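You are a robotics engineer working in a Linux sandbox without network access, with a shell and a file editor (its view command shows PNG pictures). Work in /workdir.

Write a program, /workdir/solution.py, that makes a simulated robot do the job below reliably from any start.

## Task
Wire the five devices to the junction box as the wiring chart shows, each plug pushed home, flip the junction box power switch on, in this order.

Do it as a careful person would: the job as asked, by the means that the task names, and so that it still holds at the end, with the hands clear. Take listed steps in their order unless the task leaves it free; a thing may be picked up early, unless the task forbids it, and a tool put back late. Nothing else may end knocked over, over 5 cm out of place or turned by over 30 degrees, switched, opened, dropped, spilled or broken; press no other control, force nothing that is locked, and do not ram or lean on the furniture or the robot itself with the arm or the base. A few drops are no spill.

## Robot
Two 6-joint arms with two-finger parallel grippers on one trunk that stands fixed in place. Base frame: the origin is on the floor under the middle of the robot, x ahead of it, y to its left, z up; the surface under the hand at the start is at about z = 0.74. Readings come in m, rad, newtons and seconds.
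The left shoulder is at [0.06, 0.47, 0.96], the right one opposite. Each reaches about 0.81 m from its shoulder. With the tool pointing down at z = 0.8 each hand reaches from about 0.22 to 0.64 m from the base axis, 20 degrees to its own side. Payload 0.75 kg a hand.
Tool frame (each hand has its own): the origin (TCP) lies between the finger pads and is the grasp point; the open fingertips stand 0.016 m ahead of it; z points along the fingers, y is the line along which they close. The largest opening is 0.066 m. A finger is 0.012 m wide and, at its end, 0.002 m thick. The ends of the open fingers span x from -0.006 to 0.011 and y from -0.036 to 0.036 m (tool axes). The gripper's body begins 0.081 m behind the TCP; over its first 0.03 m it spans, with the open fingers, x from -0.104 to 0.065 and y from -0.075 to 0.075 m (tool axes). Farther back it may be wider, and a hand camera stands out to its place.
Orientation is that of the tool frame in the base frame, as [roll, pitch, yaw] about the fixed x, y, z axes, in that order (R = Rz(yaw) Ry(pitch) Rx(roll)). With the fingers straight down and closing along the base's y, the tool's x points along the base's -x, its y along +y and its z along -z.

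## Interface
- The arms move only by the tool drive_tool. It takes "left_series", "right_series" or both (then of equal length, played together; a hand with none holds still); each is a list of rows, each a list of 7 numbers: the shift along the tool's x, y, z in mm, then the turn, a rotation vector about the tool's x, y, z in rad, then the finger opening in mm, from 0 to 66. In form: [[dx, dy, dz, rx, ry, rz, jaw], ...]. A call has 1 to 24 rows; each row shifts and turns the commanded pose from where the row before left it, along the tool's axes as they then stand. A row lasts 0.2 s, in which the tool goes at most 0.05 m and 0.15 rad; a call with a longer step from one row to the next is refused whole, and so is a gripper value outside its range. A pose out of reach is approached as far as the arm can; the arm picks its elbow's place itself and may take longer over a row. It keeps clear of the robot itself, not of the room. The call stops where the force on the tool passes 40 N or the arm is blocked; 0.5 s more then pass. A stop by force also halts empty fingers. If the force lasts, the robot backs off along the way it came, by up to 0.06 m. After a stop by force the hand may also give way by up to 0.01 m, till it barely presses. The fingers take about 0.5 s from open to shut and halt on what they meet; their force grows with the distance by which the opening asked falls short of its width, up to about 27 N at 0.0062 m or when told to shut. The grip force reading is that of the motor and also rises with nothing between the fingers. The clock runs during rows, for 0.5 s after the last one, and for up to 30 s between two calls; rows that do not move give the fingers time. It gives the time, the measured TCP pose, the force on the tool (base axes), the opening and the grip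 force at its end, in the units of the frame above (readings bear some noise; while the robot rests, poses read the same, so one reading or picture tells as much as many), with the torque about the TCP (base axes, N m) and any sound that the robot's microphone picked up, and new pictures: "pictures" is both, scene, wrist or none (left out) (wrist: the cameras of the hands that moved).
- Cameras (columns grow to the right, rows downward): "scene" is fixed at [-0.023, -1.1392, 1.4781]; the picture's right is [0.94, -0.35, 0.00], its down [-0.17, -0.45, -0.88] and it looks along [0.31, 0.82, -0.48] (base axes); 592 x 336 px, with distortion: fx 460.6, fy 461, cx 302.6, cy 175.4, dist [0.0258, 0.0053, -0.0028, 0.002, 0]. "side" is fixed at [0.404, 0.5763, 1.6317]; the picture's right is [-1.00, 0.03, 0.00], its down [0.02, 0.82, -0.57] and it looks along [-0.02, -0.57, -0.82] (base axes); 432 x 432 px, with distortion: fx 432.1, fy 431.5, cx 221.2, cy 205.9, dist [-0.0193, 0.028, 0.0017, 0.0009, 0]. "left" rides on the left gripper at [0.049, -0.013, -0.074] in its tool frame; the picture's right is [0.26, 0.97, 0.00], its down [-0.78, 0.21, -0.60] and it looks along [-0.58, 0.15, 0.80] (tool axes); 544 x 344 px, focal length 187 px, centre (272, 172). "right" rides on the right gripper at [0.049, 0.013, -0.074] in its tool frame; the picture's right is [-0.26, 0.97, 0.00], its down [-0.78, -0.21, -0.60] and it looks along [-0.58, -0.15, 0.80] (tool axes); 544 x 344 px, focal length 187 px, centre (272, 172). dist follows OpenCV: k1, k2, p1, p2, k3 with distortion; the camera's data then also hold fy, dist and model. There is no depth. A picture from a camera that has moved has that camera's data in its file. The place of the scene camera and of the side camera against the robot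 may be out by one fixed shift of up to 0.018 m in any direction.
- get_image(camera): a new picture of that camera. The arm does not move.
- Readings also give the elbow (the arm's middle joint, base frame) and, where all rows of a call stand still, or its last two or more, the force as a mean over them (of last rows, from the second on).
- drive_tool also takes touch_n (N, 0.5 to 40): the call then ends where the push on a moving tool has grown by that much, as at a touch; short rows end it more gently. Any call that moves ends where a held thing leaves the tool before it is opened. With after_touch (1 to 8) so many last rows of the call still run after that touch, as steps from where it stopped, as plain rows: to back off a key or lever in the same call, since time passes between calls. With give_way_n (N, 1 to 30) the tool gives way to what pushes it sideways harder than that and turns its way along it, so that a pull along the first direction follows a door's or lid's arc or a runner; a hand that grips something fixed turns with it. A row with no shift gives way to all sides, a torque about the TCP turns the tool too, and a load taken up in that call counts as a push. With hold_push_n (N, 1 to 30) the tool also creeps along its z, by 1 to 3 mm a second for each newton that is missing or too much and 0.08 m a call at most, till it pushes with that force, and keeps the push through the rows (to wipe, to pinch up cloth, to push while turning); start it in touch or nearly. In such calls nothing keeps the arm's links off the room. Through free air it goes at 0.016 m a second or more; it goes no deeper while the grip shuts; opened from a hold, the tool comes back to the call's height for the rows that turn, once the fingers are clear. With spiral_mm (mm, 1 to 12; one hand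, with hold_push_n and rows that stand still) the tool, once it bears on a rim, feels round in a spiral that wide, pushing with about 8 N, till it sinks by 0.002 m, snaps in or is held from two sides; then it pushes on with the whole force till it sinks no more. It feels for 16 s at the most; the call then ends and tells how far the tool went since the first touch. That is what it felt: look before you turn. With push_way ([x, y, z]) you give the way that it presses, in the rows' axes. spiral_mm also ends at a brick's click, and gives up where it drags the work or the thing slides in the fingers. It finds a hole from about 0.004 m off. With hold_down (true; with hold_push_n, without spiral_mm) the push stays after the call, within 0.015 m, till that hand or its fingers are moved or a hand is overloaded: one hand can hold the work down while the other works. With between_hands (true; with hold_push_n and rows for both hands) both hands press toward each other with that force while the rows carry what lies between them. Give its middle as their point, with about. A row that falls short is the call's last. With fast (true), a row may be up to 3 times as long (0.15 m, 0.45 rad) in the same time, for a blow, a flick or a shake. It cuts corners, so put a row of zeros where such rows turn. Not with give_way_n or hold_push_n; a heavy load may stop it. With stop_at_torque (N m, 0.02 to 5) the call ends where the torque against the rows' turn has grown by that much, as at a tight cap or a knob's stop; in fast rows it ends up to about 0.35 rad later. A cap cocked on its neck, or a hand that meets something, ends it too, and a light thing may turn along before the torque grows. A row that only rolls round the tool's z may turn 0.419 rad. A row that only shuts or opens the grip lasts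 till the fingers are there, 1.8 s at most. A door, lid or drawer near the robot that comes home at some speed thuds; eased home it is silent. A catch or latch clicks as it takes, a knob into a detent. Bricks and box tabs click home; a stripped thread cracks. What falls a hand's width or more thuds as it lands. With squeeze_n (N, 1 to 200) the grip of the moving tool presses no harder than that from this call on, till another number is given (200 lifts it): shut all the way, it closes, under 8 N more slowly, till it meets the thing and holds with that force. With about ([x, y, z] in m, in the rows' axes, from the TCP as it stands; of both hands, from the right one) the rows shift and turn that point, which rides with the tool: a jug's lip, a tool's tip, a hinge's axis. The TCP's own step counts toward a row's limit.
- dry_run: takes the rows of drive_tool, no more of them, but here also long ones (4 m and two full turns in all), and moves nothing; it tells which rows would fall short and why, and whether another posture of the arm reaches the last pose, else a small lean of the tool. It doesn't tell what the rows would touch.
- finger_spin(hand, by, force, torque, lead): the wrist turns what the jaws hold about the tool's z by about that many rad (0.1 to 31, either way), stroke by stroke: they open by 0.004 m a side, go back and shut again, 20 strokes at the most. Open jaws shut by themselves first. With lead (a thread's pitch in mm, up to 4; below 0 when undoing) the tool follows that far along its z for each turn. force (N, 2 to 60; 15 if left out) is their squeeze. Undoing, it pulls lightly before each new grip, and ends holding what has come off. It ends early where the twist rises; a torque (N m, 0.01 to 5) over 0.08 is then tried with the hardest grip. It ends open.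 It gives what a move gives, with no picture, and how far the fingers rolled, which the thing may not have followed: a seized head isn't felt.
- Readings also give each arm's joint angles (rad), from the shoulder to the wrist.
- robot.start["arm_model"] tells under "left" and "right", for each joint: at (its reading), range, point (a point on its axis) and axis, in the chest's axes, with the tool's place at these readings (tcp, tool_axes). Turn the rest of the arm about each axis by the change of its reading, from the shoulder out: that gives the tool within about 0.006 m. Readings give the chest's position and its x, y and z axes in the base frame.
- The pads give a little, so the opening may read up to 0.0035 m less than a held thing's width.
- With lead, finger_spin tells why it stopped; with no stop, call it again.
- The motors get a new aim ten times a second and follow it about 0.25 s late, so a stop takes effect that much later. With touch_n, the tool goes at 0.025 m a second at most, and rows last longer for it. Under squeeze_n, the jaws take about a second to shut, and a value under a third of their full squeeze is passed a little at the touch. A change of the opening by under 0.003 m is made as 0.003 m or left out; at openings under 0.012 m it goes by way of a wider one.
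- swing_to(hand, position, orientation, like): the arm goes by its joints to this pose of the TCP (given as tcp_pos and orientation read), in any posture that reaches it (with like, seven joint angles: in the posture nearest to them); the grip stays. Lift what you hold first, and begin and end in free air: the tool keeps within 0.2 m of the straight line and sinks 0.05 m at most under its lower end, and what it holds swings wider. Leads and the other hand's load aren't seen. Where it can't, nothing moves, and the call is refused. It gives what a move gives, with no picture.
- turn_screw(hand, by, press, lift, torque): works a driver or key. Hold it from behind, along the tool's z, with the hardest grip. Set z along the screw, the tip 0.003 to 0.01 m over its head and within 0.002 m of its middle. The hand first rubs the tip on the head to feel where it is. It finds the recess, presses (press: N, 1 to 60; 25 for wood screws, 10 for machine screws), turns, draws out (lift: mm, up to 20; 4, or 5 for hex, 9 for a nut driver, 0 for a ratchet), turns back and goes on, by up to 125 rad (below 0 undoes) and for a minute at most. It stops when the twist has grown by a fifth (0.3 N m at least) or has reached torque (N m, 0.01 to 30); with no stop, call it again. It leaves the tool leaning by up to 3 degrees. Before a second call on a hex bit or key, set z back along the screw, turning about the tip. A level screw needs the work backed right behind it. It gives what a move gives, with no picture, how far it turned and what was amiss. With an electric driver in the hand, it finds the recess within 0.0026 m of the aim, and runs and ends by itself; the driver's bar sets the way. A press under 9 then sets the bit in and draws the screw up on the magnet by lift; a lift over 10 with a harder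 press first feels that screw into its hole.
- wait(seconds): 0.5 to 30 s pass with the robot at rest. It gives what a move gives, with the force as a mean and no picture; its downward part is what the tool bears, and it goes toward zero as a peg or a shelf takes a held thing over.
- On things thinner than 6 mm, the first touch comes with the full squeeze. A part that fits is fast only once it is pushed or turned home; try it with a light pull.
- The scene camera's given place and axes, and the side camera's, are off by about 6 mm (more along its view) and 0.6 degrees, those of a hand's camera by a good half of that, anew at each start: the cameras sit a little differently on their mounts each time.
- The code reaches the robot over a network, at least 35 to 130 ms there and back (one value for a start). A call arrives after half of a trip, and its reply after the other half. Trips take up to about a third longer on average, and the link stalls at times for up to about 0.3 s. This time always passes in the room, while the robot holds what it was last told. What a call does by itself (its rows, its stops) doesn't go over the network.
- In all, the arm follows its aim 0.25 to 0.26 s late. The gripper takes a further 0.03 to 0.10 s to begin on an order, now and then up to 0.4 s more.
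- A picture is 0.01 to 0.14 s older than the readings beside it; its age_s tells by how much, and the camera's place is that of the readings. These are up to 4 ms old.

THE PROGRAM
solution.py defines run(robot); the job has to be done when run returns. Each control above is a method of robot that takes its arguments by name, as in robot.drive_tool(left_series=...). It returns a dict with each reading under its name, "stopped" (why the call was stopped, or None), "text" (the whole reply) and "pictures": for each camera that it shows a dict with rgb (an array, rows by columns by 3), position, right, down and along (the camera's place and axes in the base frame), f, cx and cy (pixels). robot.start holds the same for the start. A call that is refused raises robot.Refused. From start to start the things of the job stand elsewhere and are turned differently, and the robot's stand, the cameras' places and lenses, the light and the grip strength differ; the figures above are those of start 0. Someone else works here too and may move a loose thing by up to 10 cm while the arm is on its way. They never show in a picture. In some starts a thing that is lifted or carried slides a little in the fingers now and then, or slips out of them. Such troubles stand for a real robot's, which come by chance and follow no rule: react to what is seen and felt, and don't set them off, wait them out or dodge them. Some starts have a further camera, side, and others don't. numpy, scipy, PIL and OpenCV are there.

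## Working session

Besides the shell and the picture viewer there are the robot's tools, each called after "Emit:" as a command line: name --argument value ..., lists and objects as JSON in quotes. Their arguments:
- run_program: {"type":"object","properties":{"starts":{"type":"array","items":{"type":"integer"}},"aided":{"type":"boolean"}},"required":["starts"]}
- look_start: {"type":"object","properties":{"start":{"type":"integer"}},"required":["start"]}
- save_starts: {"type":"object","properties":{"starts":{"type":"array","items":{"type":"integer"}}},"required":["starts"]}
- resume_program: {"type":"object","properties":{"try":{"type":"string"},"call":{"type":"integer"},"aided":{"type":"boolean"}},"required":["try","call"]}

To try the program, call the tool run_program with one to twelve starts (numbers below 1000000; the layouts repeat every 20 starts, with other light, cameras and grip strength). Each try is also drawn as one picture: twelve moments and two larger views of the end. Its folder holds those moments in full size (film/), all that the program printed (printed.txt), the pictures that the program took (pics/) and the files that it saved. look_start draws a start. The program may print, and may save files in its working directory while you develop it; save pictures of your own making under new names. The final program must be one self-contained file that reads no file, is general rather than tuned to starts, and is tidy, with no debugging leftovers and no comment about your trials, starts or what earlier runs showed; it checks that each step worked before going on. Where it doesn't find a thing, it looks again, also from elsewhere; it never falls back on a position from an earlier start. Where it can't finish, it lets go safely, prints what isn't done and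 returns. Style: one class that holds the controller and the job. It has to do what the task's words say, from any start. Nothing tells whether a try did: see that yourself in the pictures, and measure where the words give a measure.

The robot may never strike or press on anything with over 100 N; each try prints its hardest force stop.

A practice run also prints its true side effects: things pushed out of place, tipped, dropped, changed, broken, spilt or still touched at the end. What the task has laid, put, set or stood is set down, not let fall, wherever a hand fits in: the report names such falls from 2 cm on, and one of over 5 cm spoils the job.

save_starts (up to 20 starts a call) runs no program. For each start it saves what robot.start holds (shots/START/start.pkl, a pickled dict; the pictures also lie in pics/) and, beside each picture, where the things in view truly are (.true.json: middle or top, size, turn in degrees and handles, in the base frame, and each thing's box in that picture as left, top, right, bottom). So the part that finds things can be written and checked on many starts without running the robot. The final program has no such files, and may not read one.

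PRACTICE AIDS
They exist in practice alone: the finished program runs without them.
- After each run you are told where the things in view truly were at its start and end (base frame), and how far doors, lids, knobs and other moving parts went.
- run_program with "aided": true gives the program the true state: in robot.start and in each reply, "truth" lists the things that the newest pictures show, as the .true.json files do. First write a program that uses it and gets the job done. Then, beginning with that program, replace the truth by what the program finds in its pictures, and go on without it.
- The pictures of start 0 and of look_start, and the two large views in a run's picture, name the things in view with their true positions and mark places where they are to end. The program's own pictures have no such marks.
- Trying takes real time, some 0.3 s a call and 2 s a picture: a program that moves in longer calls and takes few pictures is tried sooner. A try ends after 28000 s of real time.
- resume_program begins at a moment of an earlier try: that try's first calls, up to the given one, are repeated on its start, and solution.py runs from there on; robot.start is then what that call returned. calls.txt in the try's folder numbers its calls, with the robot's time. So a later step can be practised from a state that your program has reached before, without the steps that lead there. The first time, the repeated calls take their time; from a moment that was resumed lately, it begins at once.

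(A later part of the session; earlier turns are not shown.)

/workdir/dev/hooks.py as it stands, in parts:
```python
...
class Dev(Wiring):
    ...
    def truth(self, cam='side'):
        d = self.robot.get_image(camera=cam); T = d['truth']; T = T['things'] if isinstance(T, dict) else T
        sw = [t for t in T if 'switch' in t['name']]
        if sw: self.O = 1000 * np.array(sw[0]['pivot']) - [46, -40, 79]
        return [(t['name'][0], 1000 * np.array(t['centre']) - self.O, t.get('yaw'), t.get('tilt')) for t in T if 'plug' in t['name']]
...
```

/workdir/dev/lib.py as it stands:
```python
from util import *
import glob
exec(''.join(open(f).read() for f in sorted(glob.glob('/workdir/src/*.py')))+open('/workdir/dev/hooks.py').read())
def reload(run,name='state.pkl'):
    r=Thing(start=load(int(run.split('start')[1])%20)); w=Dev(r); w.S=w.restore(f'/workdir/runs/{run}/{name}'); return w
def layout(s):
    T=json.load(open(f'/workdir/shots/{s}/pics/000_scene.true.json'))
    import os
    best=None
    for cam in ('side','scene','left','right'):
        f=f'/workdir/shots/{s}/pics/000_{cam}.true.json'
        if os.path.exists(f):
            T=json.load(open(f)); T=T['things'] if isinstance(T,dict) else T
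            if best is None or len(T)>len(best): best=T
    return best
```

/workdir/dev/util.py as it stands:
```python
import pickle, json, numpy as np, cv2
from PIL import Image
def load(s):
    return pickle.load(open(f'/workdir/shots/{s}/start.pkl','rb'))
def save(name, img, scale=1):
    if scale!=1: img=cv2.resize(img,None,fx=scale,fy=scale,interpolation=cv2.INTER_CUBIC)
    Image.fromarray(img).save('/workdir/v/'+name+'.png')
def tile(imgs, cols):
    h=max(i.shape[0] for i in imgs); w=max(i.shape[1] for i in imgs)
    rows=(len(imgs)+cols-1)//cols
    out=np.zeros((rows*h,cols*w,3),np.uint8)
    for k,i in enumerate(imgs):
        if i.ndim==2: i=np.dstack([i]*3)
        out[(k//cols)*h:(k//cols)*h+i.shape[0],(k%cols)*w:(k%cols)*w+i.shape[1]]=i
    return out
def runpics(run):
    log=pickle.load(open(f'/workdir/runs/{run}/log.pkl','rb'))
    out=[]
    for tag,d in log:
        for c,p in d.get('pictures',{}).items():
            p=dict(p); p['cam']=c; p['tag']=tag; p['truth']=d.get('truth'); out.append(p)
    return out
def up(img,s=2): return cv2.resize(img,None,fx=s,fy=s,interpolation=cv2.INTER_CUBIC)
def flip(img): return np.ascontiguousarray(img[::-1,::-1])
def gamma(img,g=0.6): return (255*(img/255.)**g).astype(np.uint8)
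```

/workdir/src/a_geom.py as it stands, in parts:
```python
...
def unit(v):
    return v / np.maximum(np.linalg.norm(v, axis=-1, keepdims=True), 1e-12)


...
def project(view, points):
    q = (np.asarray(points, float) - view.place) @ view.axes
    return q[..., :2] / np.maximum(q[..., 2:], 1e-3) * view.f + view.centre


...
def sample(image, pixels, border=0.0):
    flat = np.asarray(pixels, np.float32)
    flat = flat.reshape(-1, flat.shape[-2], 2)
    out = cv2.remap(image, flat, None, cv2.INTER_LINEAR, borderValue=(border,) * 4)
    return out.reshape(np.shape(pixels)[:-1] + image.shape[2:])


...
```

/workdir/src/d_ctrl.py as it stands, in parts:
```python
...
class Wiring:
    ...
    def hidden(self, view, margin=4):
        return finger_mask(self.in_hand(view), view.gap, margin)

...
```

Emit:
run_program --starts '[30,31,32,33,34,35,36,37,38,39]' --aided true

```text
start 30: the program ran to its end; ended at 57 s after 50 calls; force stops 0; side effects: none; picture: runs/017_start30/film.png
truly, at the start (base frame, m): yellow lead middle [0.305, 0.32, 0.743]; yellow plug middle [0.414, 0.349, 0.747], turned -106.0 degrees; yellow plug middle [0.382, 0.238, 0.747], turned -106.0 degrees; black lead middle [0.328, -0.128, 0.743]; black plug middle [0.414, -0.056, 0.748], turned -81.0 degrees; black plug middle [0.432, -0.17, 0.748], turned -81.0 degrees; yellow lead middle [0.369, -0.324, 0.743]; yellow plug middle [0.444, -0.239, 0.747], turned -73.0 degrees; yellow plug middle [0.479, -0.35, 0.747], turned -72.0 degrees; black lead middle [0.343, 0.063, 0.743]; black plug middle [0.394, 0.157, 0.748], turned -63.0 degrees; black plug middle [0.46, 0.064, 0.748], turned -62.0 degrees; yellow lead middle [0.348, 0.068, 0.744]; yellow plug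 middle [0.443, 0.128, 0.747], turned -89.0 degrees; yellow plug middle [0.447, 0.013, 0.747], turned -89.0 degrees; junction box power switch middle [0.566, 0.01, 0.819], turned to -7.0 degrees (shut -7.0, open 7.0)
truly, at the end (base frame, m): yellow lead middle [0.305, 0.32, 0.743]; yellow plug middle [0.414, 0.349, 0.747], turned -106.0 degrees; yellow plug middle [0.382, 0.238, 0.747], turned -106.0 degrees; black lead middle [0.328, -0.128, 0.743]; black plug middle [0.414, -0.056, 0.748], turned -81.0 degrees; black plug middle [0.432, -0.17, 0.748], turned -81.0 degrees; yellow lead middle [0.369, -0.324, 0.743]; yellow plug middle [0.444, -0.239, 0.747], turned -73.0 degrees; yellow plug middle [0.479, -0.35, 0.747], turned -72.0 degrees; black lead middle [0.343, 0.063, 0.743]; black plug middle [0.394, 0.157, 0.748], turned -63.0 degrees; black plug middle [0.46, 0.064, 0.748], turned -62.0 degrees; yellow lead middle [0.348, 0.068, 0.744]; yellow plug middle [0.443, 0.128, 0.747], turned -89.0 degrees; yellow plug middle [0.447, 0.013, 0.747], turned -89.0 degrees; junction box power switch middle [0.566, 0.01, 0.819], turned to -7.0 degrees (shut -7.0, open 7.0)
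truly, parts that move: junction box power switch turns from -7 (shut) to 7 (open) degrees: -7 at the start, -7 to -7 on the way, -7 at the end
found True
marks [19, 18, 12, 8, 5, 4, 7, 21, 17, 11, 8, 5, 3, 5] [0.35 0.7  1.66] [518.2   52.68 741.32] 0.32
  left [ 1.68  0.14 -0.44 -4.69  1.24  2.86] [ 51.34 -14.7  -79.13] [ 0.55 -0.45  0.16  2.03  1.09  0.31]
  right [ 1.3  -0.   -0.03 -2.62 -0.75  3.02] [ 49.53  13.39 -75.49] [ 0.69  0.62 -0.16  0.68 -0.66 -0.6 ]
calibrated at 40.0
survey 6 54.2

start 31: the program ran to its end; ended at 58 s after 50 calls; force stops 0; side effects: none; picture: runs/017_start31/film.png
truly, at the start (base frame, m): yellow lead middle [0.27, 0.454, 0.742]; yellow plug middle [0.377, 0.489, 0.747], turned -103.0 degrees; yellow plug middle [0.351, 0.376, 0.747], turned -103.0 degrees; black lead middle [0.335, 0.036, 0.745]; black plug middle [0.427, 0.102, 0.748], turned -84.0 degrees; black plug middle [0.435, -0.014, 0.748], turned -86.0 degrees; yellow lead middle [0.343, -0.175, 0.743]; yellow plug middle [0.416, -0.088, 0.747], turned -71.0 degrees; yellow plug middle [0.454, -0.198, 0.747], turned -71.0 degrees; black lead middle [0.276, 0.277, 0.743]; black plug middle [0.387, 0.3, 0.748], turned -109.0 degrees; black plug middle [0.349, 0.19, 0.748], turned -109.0 degrees; yellow lead middle [0.333, 0.074, 0.743]; yellow plug middle [0.424, 0.14, 0.747], turned -86.0 degrees; yellow plug middle [0.434, 0.024, 0.747], turned -85.0 degrees; junction box power switch middle [0.566, 0.06, 0.819], turned to -7.0 degrees (shut -7.0, open 7.0)
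truly, at the end (base frame, m): yellow lead middle [0.27, 0.454, 0.742]; yellow plug middle [0.377, 0.489, 0.747], turned -103.0 degrees; yellow plug middle [0.351, 0.376, 0.747], turned -103.0 degrees; black lead middle [0.335, 0.036, 0.745]; black plug middle [0.427, 0.102, 0.748], turned -84.0 degrees; black plug middle [0.435, -0.014, 0.748], turned -86.0 degrees; yellow lead middle [0.343, -0.175, 0.743]; yellow plug middle [0.416, -0.088, 0.747], turned -71.0 degrees; yellow plug middle [0.454, -0.198, 0.747], turned -71.0 degrees; black lead middle [0.276, 0.277, 0.743]; black plug middle [0.387, 0.3, 0.748], turned -109.0 degrees; black plug middle [0.349, 0.19, 0.748], turned -109.0 degrees; yellow lead middle [0.333, 0.074, 0.743]; yellow plug middle [0.424, 0.14, 0.747], turned -86.0 degrees; yellow plug middle [0.434, 0.024, 0.747], turned -85.0 degrees; junction box power switch middle [0.566, 0.06, 0.819], turned to -7.0 degrees (shut -7.0, open 7.0)
truly, parts that move: junction box power switch turns from -7 (shut) to 7 (open) degrees: -7 at the start, -7 to -7 on the way, -7 at the end
found True
marks [20, 19, 11, 7, 3, 2, 6, 20, 17, 12, 8, 4, 3, 5] [0.3  0.67 1.63] [517.25  97.22 736.86] -0.31
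  left [ 1.26  0.63 -0.17 -2.76 -0.13  2.14] [ 44.02 -10.67 -74.29] [-0.09 -0.67  0.26  0.57 -1.75  1.21]
  right [ 1.22  0.8  -0.42 -4.64  1.09  1.67] [ 49.2   11.42 -76.37] [ 0.49  0.66  0.04 -0.81  1.55 -1.09]
calibrated at 38.4
survey 6 54.5

start 32: the program ran to its end; ended at 53 s after 50 calls; force stops 0; side effects: none; picture: runs/017_start32/film.png
truly, at the start (base frame, m): yellow lead middle [0.316, 0.244, 0.743]; yellow plug middle [0.413, 0.303, 0.747], turned -88.0 degrees; yellow plug middle [0.413, 0.187, 0.747], turned -91.0 degrees; black lead middle [0.34, -0.04, 0.743]; black plug middle [0.403, 0.053, 0.748], turned -65.0 degrees; black plug middle [0.452, -0.052, 0.748], turned -65.0 degrees; yellow lead middle [0.328, -0.275, 0.743]; yellow plug middle [0.44, -0.257, 0.747], turned -112.0 degrees; yellow plug middle [0.397, -0.364, 0.747], turned -112.0 degrees; black lead middle [0.305, 0.202, 0.745]; black plug middle [0.398, 0.266, 0.748], turned -85.0 degrees; black plug middle [0.405, 0.153, 0.748], turned -85.0 degrees; yellow lead middle [0.34, 0.056, 0.745]; yellow plug middle [0.439, 0.11, 0.747], turned -92.0 degrees; yellow plug middle [0.435, -0.006, 0.747], turned -93.0 degrees; junction box power switch middle [0.566, 0.01, 0.819], turned to -7.0 degrees (shut -7.0, open 7.0)
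truly, at the end (base frame, m): yellow lead middle [0.316, 0.244, 0.743]; yellow plug middle [0.413, 0.303, 0.747], turned -88.0 degrees; yellow plug middle [0.413, 0.187, 0.747], turned -91.0 degrees; black lead middle [0.34, -0.04, 0.743]; black plug middle [0.403, 0.053, 0.748], turned -65.0 degrees; black plug middle [0.452, -0.052, 0.748], turned -65.0 degrees; yellow lead middle [0.328, -0.275, 0.743]; yellow plug middle [0.44, -0.257, 0.747], turned -112.0 degrees; yellow plug middle [0.397, -0.364, 0.747], turned -112.0 degrees; black lead middle [0.305, 0.202, 0.745]; black plug middle [0.398, 0.266, 0.748], turned -85.0 degrees; black plug middle [0.405, 0.153, 0.748], turned -85.0 degrees; yellow lead middle [0.34, 0.056, 0.745]; yellow plug middle [0.439, 0.11, 0.747], turned -92.0 degrees; yellow plug middle [0.435, -0.006, 0.747], turned -93.0 degrees; junction box power switch middle [0.566, 0.01, 0.819], turned to -7.0 degrees (shut -7.0, open 7.0)
truly, parts that move: junction box power switch turns from -7 (shut) to 7 (open) degrees: -7 at the start, -7 to -7 on the way, -7 at the end
found True
marks [18, 19, 12, 8, 5, 2, 6, 21, 16, 10, 8, 5, 3, 5] [0.4  1.33 1.76] [523.45  49.7  738.58] 0.1
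  left [-1.64 -0.11  0.15  3.99 -0.54  0.49] [ 44.74 -14.28 -69.9 ] [-0.26  0.38  0.41  2.2   2.02 -0.76]
  right [ 0.22 -0.04  0.46 -0.35 -2.38 -2.8 ] [ 46.84  15.19 -73.16] [ 0.63 -0.03 -0.6   0.46  1.14  0.11]
calibrated at 36.5
survey 6 50.6

start 33: the program ran to its end; ended at 56 s after 50 calls; force stops 0; side effects: none; picture: runs/017_start33/film.png
truly, at the start (base frame, m): yellow lead middle [0.318, 0.41, 0.743]; yellow plug middle [0.429, 0.433, 0.747], turned -109.0 degrees; yellow plug middle [0.39, 0.323, 0.747], turned -109.0 degrees; black lead middle [0.278, -0.076, 0.745]; black plug middle [0.39, -0.063, 0.748], turned -112.0 degrees; black plug middle [0.343, -0.168, 0.748], turned -114.0 degrees; yellow lead middle [0.319, -0.247, 0.743]; yellow plug middle [0.416, -0.188, 0.747], turned -90.0 degrees; yellow plug middle [0.416, -0.305, 0.747], turned -90.0 degrees; black lead middle [0.252, 0.221, 0.743]; black plug middle [0.359, 0.258, 0.748], turned -102.0 degrees; black plug middle [0.334, 0.144, 0.748], turned -102.0 degrees; yellow lead middle [0.307, 0.018, 0.743]; yellow plug middle [0.384, 0.101, 0.747], turned -77.0 degrees; yellow plug middle [0.415, -0.012, 0.747], turned -73.0 degrees; junction box power switch middle [0.516, 0.01, 0.819], turned to -7.0 degrees (shut -7.0, open 7.0)
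truly, at the end (base frame, m): yellow lead middle [0.318, 0.41, 0.743]; yellow plug middle [0.429, 0.433, 0.747], turned -109.0 degrees; yellow plug middle [0.39, 0.323, 0.747], turned -109.0 degrees; black lead middle [0.278, -0.076, 0.745]; black plug middle [0.39, -0.063, 0.748], turned -112.0 degrees; black plug middle [0.343, -0.168, 0.748], turned -114.0 degrees; yellow lead middle [0.319, -0.247, 0.743]; yellow plug middle [0.416, -0.188, 0.747], turned -90.0 degrees; yellow plug middle [0.416, -0.305, 0.747], turned -90.0 degrees; black lead middle [0.252, 0.221, 0.743]; black plug middle [0.359, 0.258, 0.748], turned -102.0 degrees; black plug middle [0.334, 0.144, 0.748], turned -102.0 degrees; yellow lead middle [0.307, 0.018, 0.743]; yellow plug middle [0.384, 0.101, 0.747], turned -77.0 degrees; yellow plug middle [0.415, -0.012, 0.747], turned -73.0 degrees; junction box power switch middle [0.516, 0.01, 0.819], turned to -7.0 degrees (shut -7.0, open 7.0)
truly, parts that move: junction box power switch turns from -7 (shut) to 7 (open) degrees: -7 at the start, -7 to -7 on the way, -7 at the end
found True
marks [18, 19, 12, 8, 4, 2, 6, 17, 19, 9, 7, 3, 3, 5] [0.41 0.9  1.37] [478.09  45.31 740.25] -0.27
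  left [-2.95 -0.24 -0.41  7.61 -1.06  0.24] [ 45.85 -11.71 -69.25] [-0.11  0.48 -0.1   2.54 -0.29 -1.09]
  right [-0.32  0.24 -0.45 -1.14 -0.59  2.32] [ 47.49  10.86 -73.9 ] [ 0.   -0.26 -0.36 -2.16  2.03  1.01]
calibrated at 37.1
survey 6 53.7

start 34: the program ran to its end; ended at 56 s after 50 calls; force stops 0; side effects: none; picture: runs/017_start34/film.png
truly, at the start (base frame, m): yellow lead middle [0.254, 0.329, 0.743]; yellow plug middle [0.353, 0.382, 0.747], turned -93.0 degrees; yellow plug middle [0.348, 0.266, 0.747], turned -93.0 degrees; black lead middle [0.262, -0.085, 0.745]; black plug middle [0.358, -0.027, 0.748], turned -90.0 degrees; black plug middle [0.359, -0.144, 0.748], turned -90.0 degrees; yellow lead middle [0.3, -0.294, 0.743]; yellow plug middle [0.363, -0.2, 0.747], turned -65.0 degrees; yellow plug middle [0.412, -0.305, 0.747], turned -65.0 degrees; black lead middle [0.279, 0.214, 0.743]; black plug middle [0.397, 0.219, 0.748], turned -124.0 degrees; black plug middle [0.333, 0.122, 0.748], turned -124.0 degrees; yellow lead middle [0.314, 0.001, 0.743]; yellow plug middle [0.413, 0.054, 0.747], turned -93.0 degrees; yellow plug middle [0.408, -0.062, 0.747], turned -92.0 degrees; junction box power switch middle [0.516, -0.04, 0.819], turned to -7.0 degrees (shut -7.0, open 7.0)
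truly, at the end (base frame, m): yellow lead middle [0.254, 0.329, 0.743]; yellow plug middle [0.353, 0.382, 0.747], turned -93.0 degrees; yellow plug middle [0.348, 0.266, 0.747], turned -93.0 degrees; black lead middle [0.262, -0.085, 0.745]; black plug middle [0.358, -0.027, 0.748], turned -90.0 degrees; black plug middle [0.359, -0.144, 0.748], turned -90.0 degrees; yellow lead middle [0.3, -0.294, 0.743]; yellow plug middle [0.363, -0.2, 0.747], turned -65.0 degrees; yellow plug middle [0.412, -0.305, 0.747], turned -65.0 degrees; black lead middle [0.279, 0.214, 0.743]; black plug middle [0.397, 0.219, 0.748], turned -124.0 degrees; black plug middle [0.333, 0.122, 0.748], turned -124.0 degrees; yellow lead middle [0.314, 0.001, 0.743]; yellow plug middle [0.413, 0.054, 0.747], turned -93.0 degrees; yellow plug middle [0.408, -0.062, 0.747], turned -92.0 degrees; junction box power switch middle [0.516, -0.04, 0.819], turned to -7.0 degrees (shut -7.0, open 7.0)
truly, parts that move: junction box power switch turns from -7 (shut) to 7 (open) degrees: -7 at the start, -7 to -7 on the way, -7 at the end
found True
marks [12, 18, 12, 8, 5, 2, 6, 17, 19, 10, 8, 4, 3, 7] [0.43 0.83 1.61] [468.11   1.68 740.19] 0.26
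  left [-0.02 -0.39  0.38 -0.16  0.34  5.54] [ 48.81 -14.79 -75.42] [ 0.38 -0.29  0.13 -3.39 -0.84 -0.45]
  right [ 0.54  0.13 -0.21 -0.5  -0.18  7.38] [ 47.55   8.65 -69.87] [-0.01  0.61 -0.08 -0.93  0.32 -0.32]
calibrated at 38.3
survey 6 53.3

start 35: the program ran to its end; ended at 54 s after 50 calls; force stops 0; side effects: none; picture: runs/017_start35/film.png
truly, at the start (base frame, m): yellow lead middle [0.486, 0.459, 0.743]; yellow plug middle [0.58, 0.522, 0.747], turned -87.0 degrees; yellow plug middle [0.586, 0.406, 0.747], turned -87.0 degrees; black lead middle [0.303, -0.004, 0.745]; black plug middle [0.387, 0.075, 0.749], turned -75.0 degrees; black plug middle [0.41, -0.043, 0.748], turned -80.0 degrees; yellow lead middle [0.285, -0.23, 0.743]; yellow plug middle [0.389, -0.184, 0.747], turned -97.0 degrees; yellow plug middle [0.374, -0.299, 0.747], turned -97.0 degrees; black lead middle [0.367, 0.164, 0.743]; black plug middle [0.459, 0.229, 0.748], turned -86.0 degrees; black plug middle [0.467, 0.113, 0.748], turned -86.0 degrees; yellow lead middle [0.363, 0.091, 0.744]; yellow plug middle [0.459, 0.152, 0.747], turned -88.0 degrees; yellow plug middle [0.461, 0.036, 0.747], turned -88.0 degrees; junction box power switch middle [0.566, 0.06, 0.819], turned to -7.0 degrees (shut -7.0, open 7.0)
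truly, at the end (base frame, m): yellow lead middle [0.486, 0.459, 0.743]; yellow plug middle [0.58, 0.522, 0.747], turned -87.0 degrees; yellow plug middle [0.586, 0.406, 0.747], turned -87.0 degrees; black lead middle [0.303, -0.004, 0.745]; black plug middle [0.387, 0.075, 0.749], turned -75.0 degrees; black plug middle [0.41, -0.043, 0.748], turned -80.0 degrees; yellow lead middle [0.285, -0.23, 0.743]; yellow plug middle [0.389, -0.184, 0.747], turned -97.0 degrees; yellow plug middle [0.374, -0.299, 0.747], turned -97.0 degrees; black lead middle [0.367, 0.164, 0.743]; black plug middle [0.459, 0.229, 0.748], turned -86.0 degrees; black plug middle [0.467, 0.113, 0.748], turned -86.0 degrees; yellow lead middle [0.363, 0.091, 0.744]; yellow plug middle [0.459, 0.152, 0.747], turned -88.0 degrees; yellow plug middle [0.461, 0.036, 0.747], turned -88.0 degrees; junction box power switch middle [0.566, 0.06, 0.819], turned to -7.0 degrees (shut -7.0, open 7.0)
truly, parts that move: junction box power switch turns from -7 (shut) to 7 (open) degrees: -7 at the start, -7 to -7 on the way, -7 at the end
found True
marks [19, 19, 12, 8, 5, 6, 8, 17, 17, 11, 8, 5, 3, 7] [0.31 0.64 1.25] [513.16  99.   741.16] -0.12
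  left [ 0.04 -0.19 -0.04 -0.19  2.2  -1.66] [ 50.75 -10.41 -71.8 ] [ 0.24 -0.31  0.33  2.32  0.75  0.92]
  right [ 0.17  0.1  -0.1  -0.98  2.02  4.32] [ 47.94  11.01 -70.32] [ 0.48  0.18 -0.57  0.38 -0.55  0.53]
calibrated at 36.5
survey 6 51.0

start 36: the program ran to its end; ended at 58 s after 52 calls; force stops 0; side effects: none; picture: runs/017_start36/film.png
truly, at the start (base frame, m): yellow lead middle [0.349, 0.232, 0.743]; yellow plug middle [0.406, 0.329, 0.747], turned -63.0 degrees; yellow plug middle [0.462, 0.227, 0.747], turned -61.0 degrees; black lead middle [0.315, -0.201, 0.743]; black plug middle [0.425, -0.177, 0.748], turned -109.0 degrees; black plug middle [0.388, -0.287, 0.748], turned -109.0 degrees; yellow lead middle [0.393, -0.44, 0.743]; yellow plug middle [0.461, -0.35, 0.747], turned -68.0 degrees; yellow plug middle [0.505, -0.457, 0.747], turned -68.0 degrees; black lead middle [0.339, 0.125, 0.745]; black plug middle [0.442, 0.169, 0.748], turned -96.0 degrees; black plug middle [0.429, 0.053, 0.748], turned -101.0 degrees; yellow lead middle [0.327, -0.013, 0.743]; yellow plug middle [0.439, -0.006, 0.747], turned -117.0 degrees; yellow plug middle [0.386, -0.109, 0.747], turned -117.0 degrees; junction box power switch middle [0.566, -0.09, 0.819], turned to -7.0 degrees (shut -7.0, open 7.0)
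truly, at the end (base frame, m): yellow lead middle [0.349, 0.232, 0.743]; yellow plug middle [0.406, 0.329, 0.747], turned -63.0 degrees; yellow plug middle [0.462, 0.227, 0.747], turned -61.0 degrees; black lead middle [0.315, -0.201, 0.743]; black plug middle [0.425, -0.177, 0.748], turned -109.0 degrees; black plug middle [0.388, -0.287, 0.748], turned -109.0 degrees; yellow lead middle [0.393, -0.44, 0.743]; yellow plug middle [0.461, -0.35, 0.747], turned -68.0 degrees; yellow plug middle [0.505, -0.457, 0.747], turned -68.0 degrees; black lead middle [0.339, 0.125, 0.745]; black plug middle [0.442, 0.169, 0.748], turned -96.0 degrees; black plug middle [0.429, 0.053, 0.748], turned -101.0 degrees; yellow lead middle [0.327, -0.013, 0.743]; yellow plug middle [0.439, -0.006, 0.747], turned -117.0 degrees; yellow plug middle [0.386, -0.109, 0.747], turned -117.0 degrees; junction box power switch middle [0.566, -0.09, 0.819], turned to -7.0 degrees (shut -7.0, open 7.0)
truly, parts that move: junction box power switch turns from -7 (shut) to 7 (open) degrees: -7 at the start, -7 to -7 on the way, -7 at the end
found True
marks [19, 19, 10, 8, 5, 4, 7, 19, 18, 13, 10, 5, 9, 7] [0.31 0.6  1.62] [521.13 -54.07 737.87] -0.6
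  left [-0.95 -0.15  0.08  3.7  -0.85 -0.88] [ 47.66 -15.16 -70.72] [ 0.13  0.65  0.22  2.13  0.48 -1.55]
  right [-2.41 -0.25  0.68  4.74  0.56 -2.5 ] [ 53.61  15.64 -74.01] [-0.1  -0.4  -0.29 -1.82 -1.34  0.61]
calibrated at 40.1
survey 6 55.1

start 37: the program ran to its end; ended at 54 s after 50 calls; force stops 0; side effects: none; picture: runs/017_start37/film.png
truly, at the start (base frame, m): yellow lead middle [0.293, 0.42, 0.743]; yellow plug middle [0.406, 0.429, 0.747], turned -116.0 degrees; yellow plug middle [0.355, 0.325, 0.747], turned -116.0 degrees; black lead middle [0.252, -0.02, 0.745]; black plug middle [0.348, 0.034, 0.748], turned -92.0 degrees; black plug middle [0.35, -0.079, 0.748], turned -92.0 degrees; yellow lead middle [0.258, -0.298, 0.743]; yellow plug middle [0.321, -0.204, 0.747], turned -64.0 degrees; yellow plug middle [0.371, -0.309, 0.747], turned -64.0 degrees; black lead middle [0.285, 0.252, 0.743]; black plug middle [0.395, 0.273, 0.748], turned -110.0 degrees; black plug middle [0.356, 0.164, 0.748], turned -110.0 degrees; yellow lead middle [0.312, -0.089, 0.743]; yellow plug middle [0.401, -0.02, 0.747], turned -83.0 degrees; yellow plug middle [0.414, -0.135, 0.747], turned -83.0 degrees; junction box power switch middle [0.516, 0.01, 0.819], turned to -7.0 degrees (shut -7.0, open 7.0)
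truly, at the end (base frame, m): yellow lead middle [0.293, 0.42, 0.743]; yellow plug middle [0.406, 0.429, 0.747], turned -116.0 degrees; yellow plug middle [0.355, 0.325, 0.747], turned -116.0 degrees; black lead middle [0.252, -0.02, 0.745]; black plug middle [0.348, 0.034, 0.748], turned -92.0 degrees; black plug middle [0.35, -0.079, 0.748], turned -92.0 degrees; yellow lead middle [0.258, -0.298, 0.743]; yellow plug middle [0.321, -0.204, 0.747], turned -64.0 degrees; yellow plug middle [0.371, -0.309, 0.747], turned -64.0 degrees; black lead middle [0.285, 0.252, 0.743]; black plug middle [0.395, 0.273, 0.748], turned -110.0 degrees; black plug middle [0.356, 0.164, 0.748], turned -110.0 degrees; yellow lead middle [0.312, -0.089, 0.743]; yellow plug middle [0.401, -0.02, 0.747], turned -83.0 degrees; yellow plug middle [0.414, -0.135, 0.747], turned -83.0 degrees; junction box power switch middle [0.516, 0.01, 0.819], turned to -7.0 degrees (shut -7.0, open 7.0)
truly, parts that move: junction box power switch turns from -7 (shut) to 7 (open) degrees: -7 at the start, -7 to -7 on the way, -7 at the end
found True
marks [16, 19, 13, 6, 2, 2, 5, 17, 19, 10, 8, 5, 5, 8] [0.27 0.58 0.67] [463.59  51.89 739.55] 0.26
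  left [-0.5  -0.21  0.43  0.6   2.06  0.14] [ 39.6   -8.57 -67.16] [-0.23 -0.15  0.16  0.01 -1.1   0.38]
  right [ 0.1  -0.2   0.18  0.68  0.91 -0.16] [ 52.21  11.28 -73.61] [ 0.26 -0.04 -0.1  -0.07 -1.32  0.22]
calibrated at 37.0
survey 6 51.8

start 38: the program ran to its end; ended at 55 s after 50 calls; force stops 0; side effects: none; picture: runs/017_start38/film.png
truly, at the start (base frame, m): yellow lead middle [0.278, 0.264, 0.744]; yellow plug middle [0.36, 0.342, 0.747], turned -78.0 degrees; yellow plug middle [0.384, 0.228, 0.747], turned -76.0 degrees; black lead middle [0.289, -0.116, 0.743]; black plug middle [0.376, -0.045, 0.748], turned -82.0 degrees; black plug middle [0.393, -0.16, 0.748], turned -82.0 degrees; yellow lead middle [0.327, -0.312, 0.743]; yellow plug middle [0.411, -0.237, 0.747], turned -79.0 degrees; yellow plug middle [0.433, -0.35, 0.747], turned -79.0 degrees; black lead middle [0.288, 0.162, 0.746]; black plug middle [0.399, 0.174, 0.748], turned -117.0 degrees; black plug middle [0.343, 0.052, 0.748], turned -127.0 degrees; yellow lead middle [0.276, 0.061, 0.743]; yellow plug middle [0.364, 0.132, 0.747], turned -84.0 degrees; yellow plug middle [0.38, 0.012, 0.747], turned -84.0 degrees; junction box power switch middle [0.516, 0.01, 0.819], turned to -7.0 degrees (shut -7.0, open 7.0)
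truly, at the end (base frame, m): yellow lead middle [0.278, 0.264, 0.744]; yellow plug middle [0.36, 0.342, 0.747], turned -78.0 degrees; yellow plug middle [0.384, 0.228, 0.747], turned -76.0 degrees; black lead middle [0.289, -0.116, 0.743]; black plug middle [0.376, -0.045, 0.748], turned -82.0 degrees; black plug middle [0.393, -0.16, 0.748], turned -82.0 degrees; yellow lead middle [0.327, -0.312, 0.743]; yellow plug middle [0.411, -0.237, 0.747], turned -79.0 degrees; yellow plug middle [0.433, -0.35, 0.747], turned -79.0 degrees; black lead middle [0.288, 0.162, 0.746]; black plug middle [0.399, 0.174, 0.748], turned -117.0 degrees; black plug middle [0.343, 0.052, 0.748], turned -127.0 degrees; yellow lead middle [0.276, 0.061, 0.743]; yellow plug middle [0.364, 0.132, 0.747], turned -84.0 degrees; yellow plug middle [0.38, 0.012, 0.747], turned -84.0 degrees; junction box power switch middle [0.516, 0.01, 0.819], turned to -7.0 degrees (shut -7.0, open 7.0)
truly, parts that move: junction box power switch turns from -7 (shut) to 7 (open) degrees: -7 at the start, -7 to -7 on the way, -7 at the end
found True
marks [18, 19, 12, 7, 4, 3, 8, 19, 19, 10, 8, 5, 4, 5] [0.29 0.86 1.36] [469.06  51.93 735.97] 0.13
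  left [ 0.1   0.58 -0.12 -1.53  0.7  -0.64] [ 47.16 -12.02 -69.29] [ 0.11 -0.64  0.21  1.48 -0.09  1.57]
  right [ 0.71  0.4   0.14 -1.   -1.21  1.62] [ 47.2   15.67 -71.8 ] [ 0.24  0.53 -0.07  1.15 -0.05 -0.82]
calibrated at 36.8
survey 6 52.6

start 39: the program ran to its end; ended at 56 s after 50 calls; force stops 0; side effects: none; picture: runs/017_start39/film.png
truly, at the start (base frame, m): yellow lead middle [0.335, 0.471, 0.743]; yellow plug middle [0.426, 0.538, 0.747], turned -85.0 degrees; yellow plug middle [0.437, 0.423, 0.747], turned -84.0 degrees; black lead middle [0.376, 0.147, 0.744]; black plug middle [0.486, 0.106, 0.748], turned -137.0 degrees; black plug middle [0.399, 0.049, 0.748], turned -129.0 degrees; yellow lead middle [0.382, -0.22, 0.743]; yellow plug middle [0.441, -0.124, 0.747], turned -63.0 degrees; yellow plug middle [0.495, -0.227, 0.747], turned -62.0 degrees; black lead middle [0.294, 0.229, 0.744]; black plug middle [0.408, 0.266, 0.748], turned -98.0 degrees; black plug middle [0.368, 0.141, 0.749], turned -109.0 degrees; yellow lead middle [0.365, 0.15, 0.743]; yellow plug middle [0.463, 0.208, 0.747], turned -90.0 degrees; yellow plug middle [0.462, 0.092, 0.747], turned -90.0 degrees; junction box power switch middle [0.566, 0.11, 0.819], turned to -7.0 degrees (shut -7.0, open 7.0)
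truly, at the end (base frame, m): yellow lead middle [0.335, 0.471, 0.743]; yellow plug middle [0.426, 0.538, 0.747], turned -85.0 degrees; yellow plug middle [0.437, 0.423, 0.747], turned -84.0 degrees; black lead middle [0.376, 0.147, 0.744]; black plug middle [0.486, 0.106, 0.748], turned -137.0 degrees; black plug middle [0.399, 0.049, 0.748], turned -129.0 degrees; yellow lead middle [0.382, -0.22, 0.743]; yellow plug middle [0.441, -0.124, 0.747], turned -63.0 degrees; yellow plug middle [0.495, -0.227, 0.747], turned -62.0 degrees; black lead middle [0.294, 0.229, 0.744]; black plug middle [0.408, 0.266, 0.748], turned -98.0 degrees; black plug middle [0.368, 0.141, 0.749], turned -109.0 degrees; yellow lead middle [0.365, 0.15, 0.743]; yellow plug middle [0.463, 0.208, 0.747], turned -90.0 degrees; yellow plug middle [0.462, 0.092, 0.747], turned -90.0 degrees; junction box power switch middle [0.566, 0.11, 0.819], turned to -7.0 degrees (shut -7.0, open 7.0)
truly, parts that move: junction box power switch turns from -7 (shut) to 7 (open) degrees: -7 at the start, -7 to -7 on the way, -7 at the end
found True
marks [21, 18, 12, 8, 5, 7, 6, 20, 16, 13, 10, 5, 9, 7] [0.22 0.56 0.97] [526.63 147.43 740.32] -0.24
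  left [-0.1   0.13 -0.47  0.62 -1.58 -1.44] [ 51.73 -14.89 -76.04] [ 0.31 -0.02  0.16  0.19  1.5   0.05]
  right [-0.14  0.06 -0.03 -0.59 -1.   -0.36] [ 52.02  15.38 -75.56] [ 0.11 -0.19 -0.7   0.3  -0.38  0.54]
calibrated at 39.1
survey 6 53.2
```

```bash
cd /workdir/dev; cat >> lib.py <<'E'
def survey_run(s):
    run=('016' if s<30 else '017')+'_start%d'%s
    w=reload(run); n,T=pickle.load(open(f'/workdir/runs/{run}/truth.pkl','rb'))
    T=layout(s%20); sw=[t for t in T if 'switch' in t['name']][0]; O=1000*np.array(sw['pivot'])-[46,-40,79]
    P=[(t['name'][0],1000*np.array(t['centre'])-O,(t['yaw']+90+180)%360-180) for t in T if 'plug' in t['name']]
    return w,w.views[n:],P
E
cat > m1.py <<'E'
from lib import *
import sys
out=[]
for s in map(int,sys.argv[1:]):
    w,V,P=survey_run(s)
    x,y=np.mgrid[140:-300:-1.0,540:-540:-1.0]; G=np.stack([x,y,np.full(x.shape,5.)],-1)
    best=np.zeros(x.shape); img=np.zeros(x.shape+(3,),np.float32)
    for v in V:
        px=project(v,G); ok=1-sample(np.maximum(w.hidden(v,8),0),px,1.0)
        q=unit(v.place-G)[...,2]*ok*(ok>0.99); c=sample(v.rgb.astype(np.float32),px); m=q>best; img[m]=c[m]; best[m]=q[m]
    img=img.astype(np.uint8)
    for k,p,h in P: cv2.circle(img,(int(540-p[1]),int(140-p[0])),2,(255,0,0),-1)
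    out.append(img)
save('m1',tile(out,1))
E
python3 m1.py 27 32 39
```

```text
(no output)
```

View /workdir/v/m1.png

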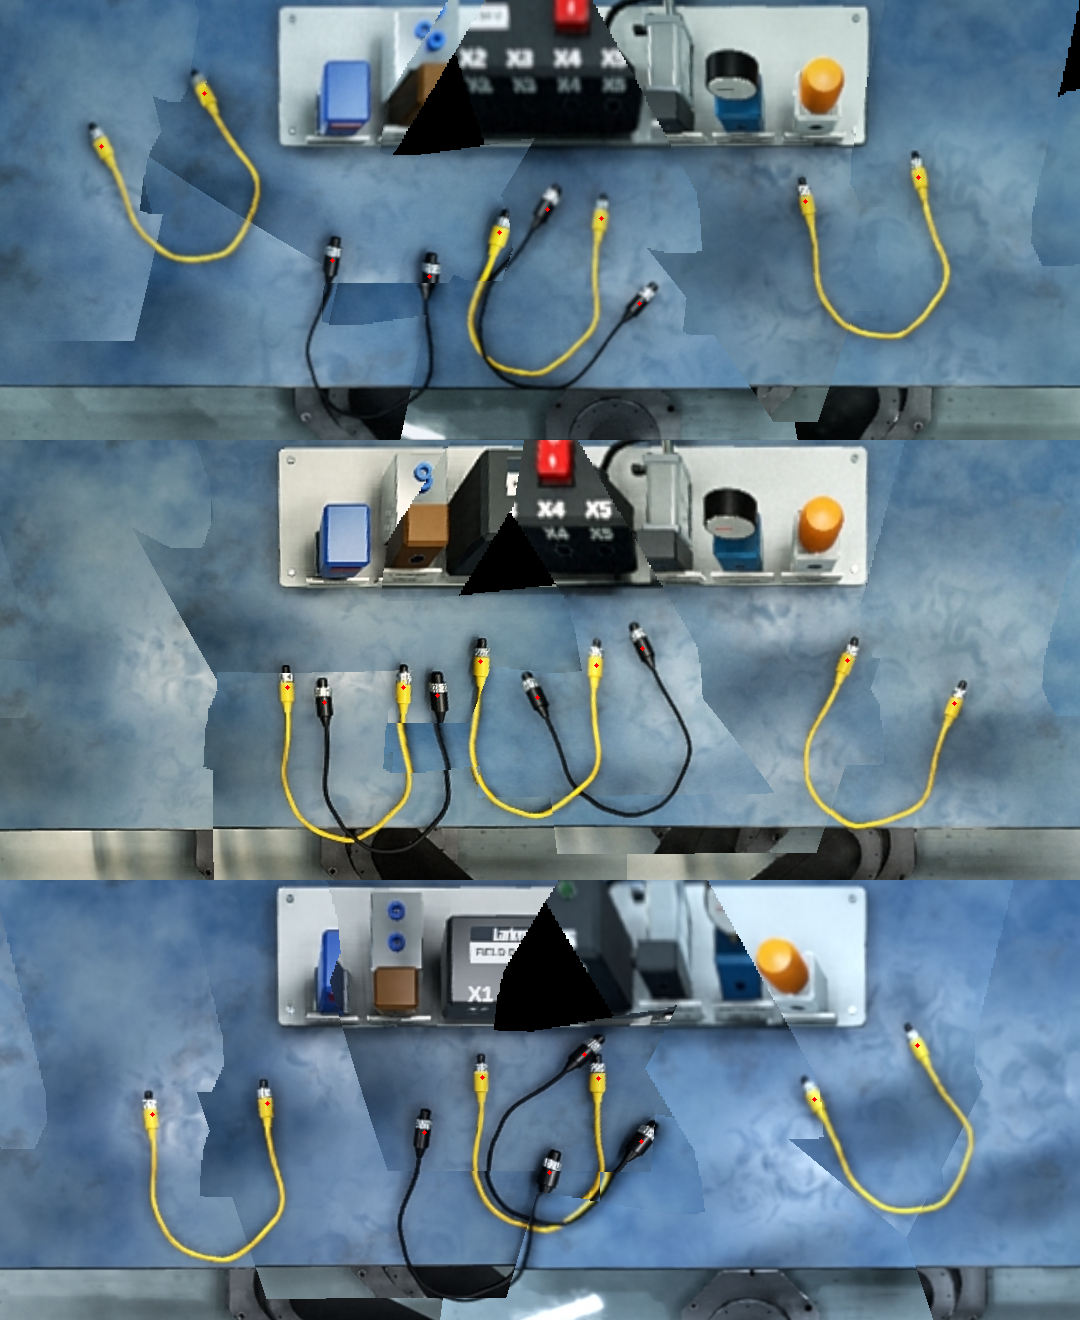

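```bash
cd /workdir/dev; cat > m2.py <<'E'
from lib import *
import sys
out=[]
for s in map(int,sys.argv[1:]):
    w,V,P=survey_run(s)
    x,y=np.mgrid[30:-300:-1.25,480:-480:-1.25]; G=np.stack([x,y,np.full(x.shape,5.)],-1)
    best=np.zeros(x.shape); img=np.zeros(x.shape+(3,),np.float32)
    for v in V:
        px=project(v,G); ok=1-sample(np.maximum(w.hidden(v,8),0),px,1.0)
        q=unit(v.place-G)[...,2]*ok*(ok>0.99); c=sample(v.rgb.astype(np.float32),px); m=q>best; img[m]=c[m]; best[m]=q[m]
    img=img.astype(np.uint8); cv2.putText(img,str(s),(4,18),0,0.6,(255,0,0),2)
    out.append(img)
save('m1',tile(out,2))
E
python3 m2.py 20 21 22 23 24 25 26 28 29 30; cp ../v/m1.png ../v/m2.png; python3 m2.py 31 33 34 35 36 37 38
```

```text
(no output)
```

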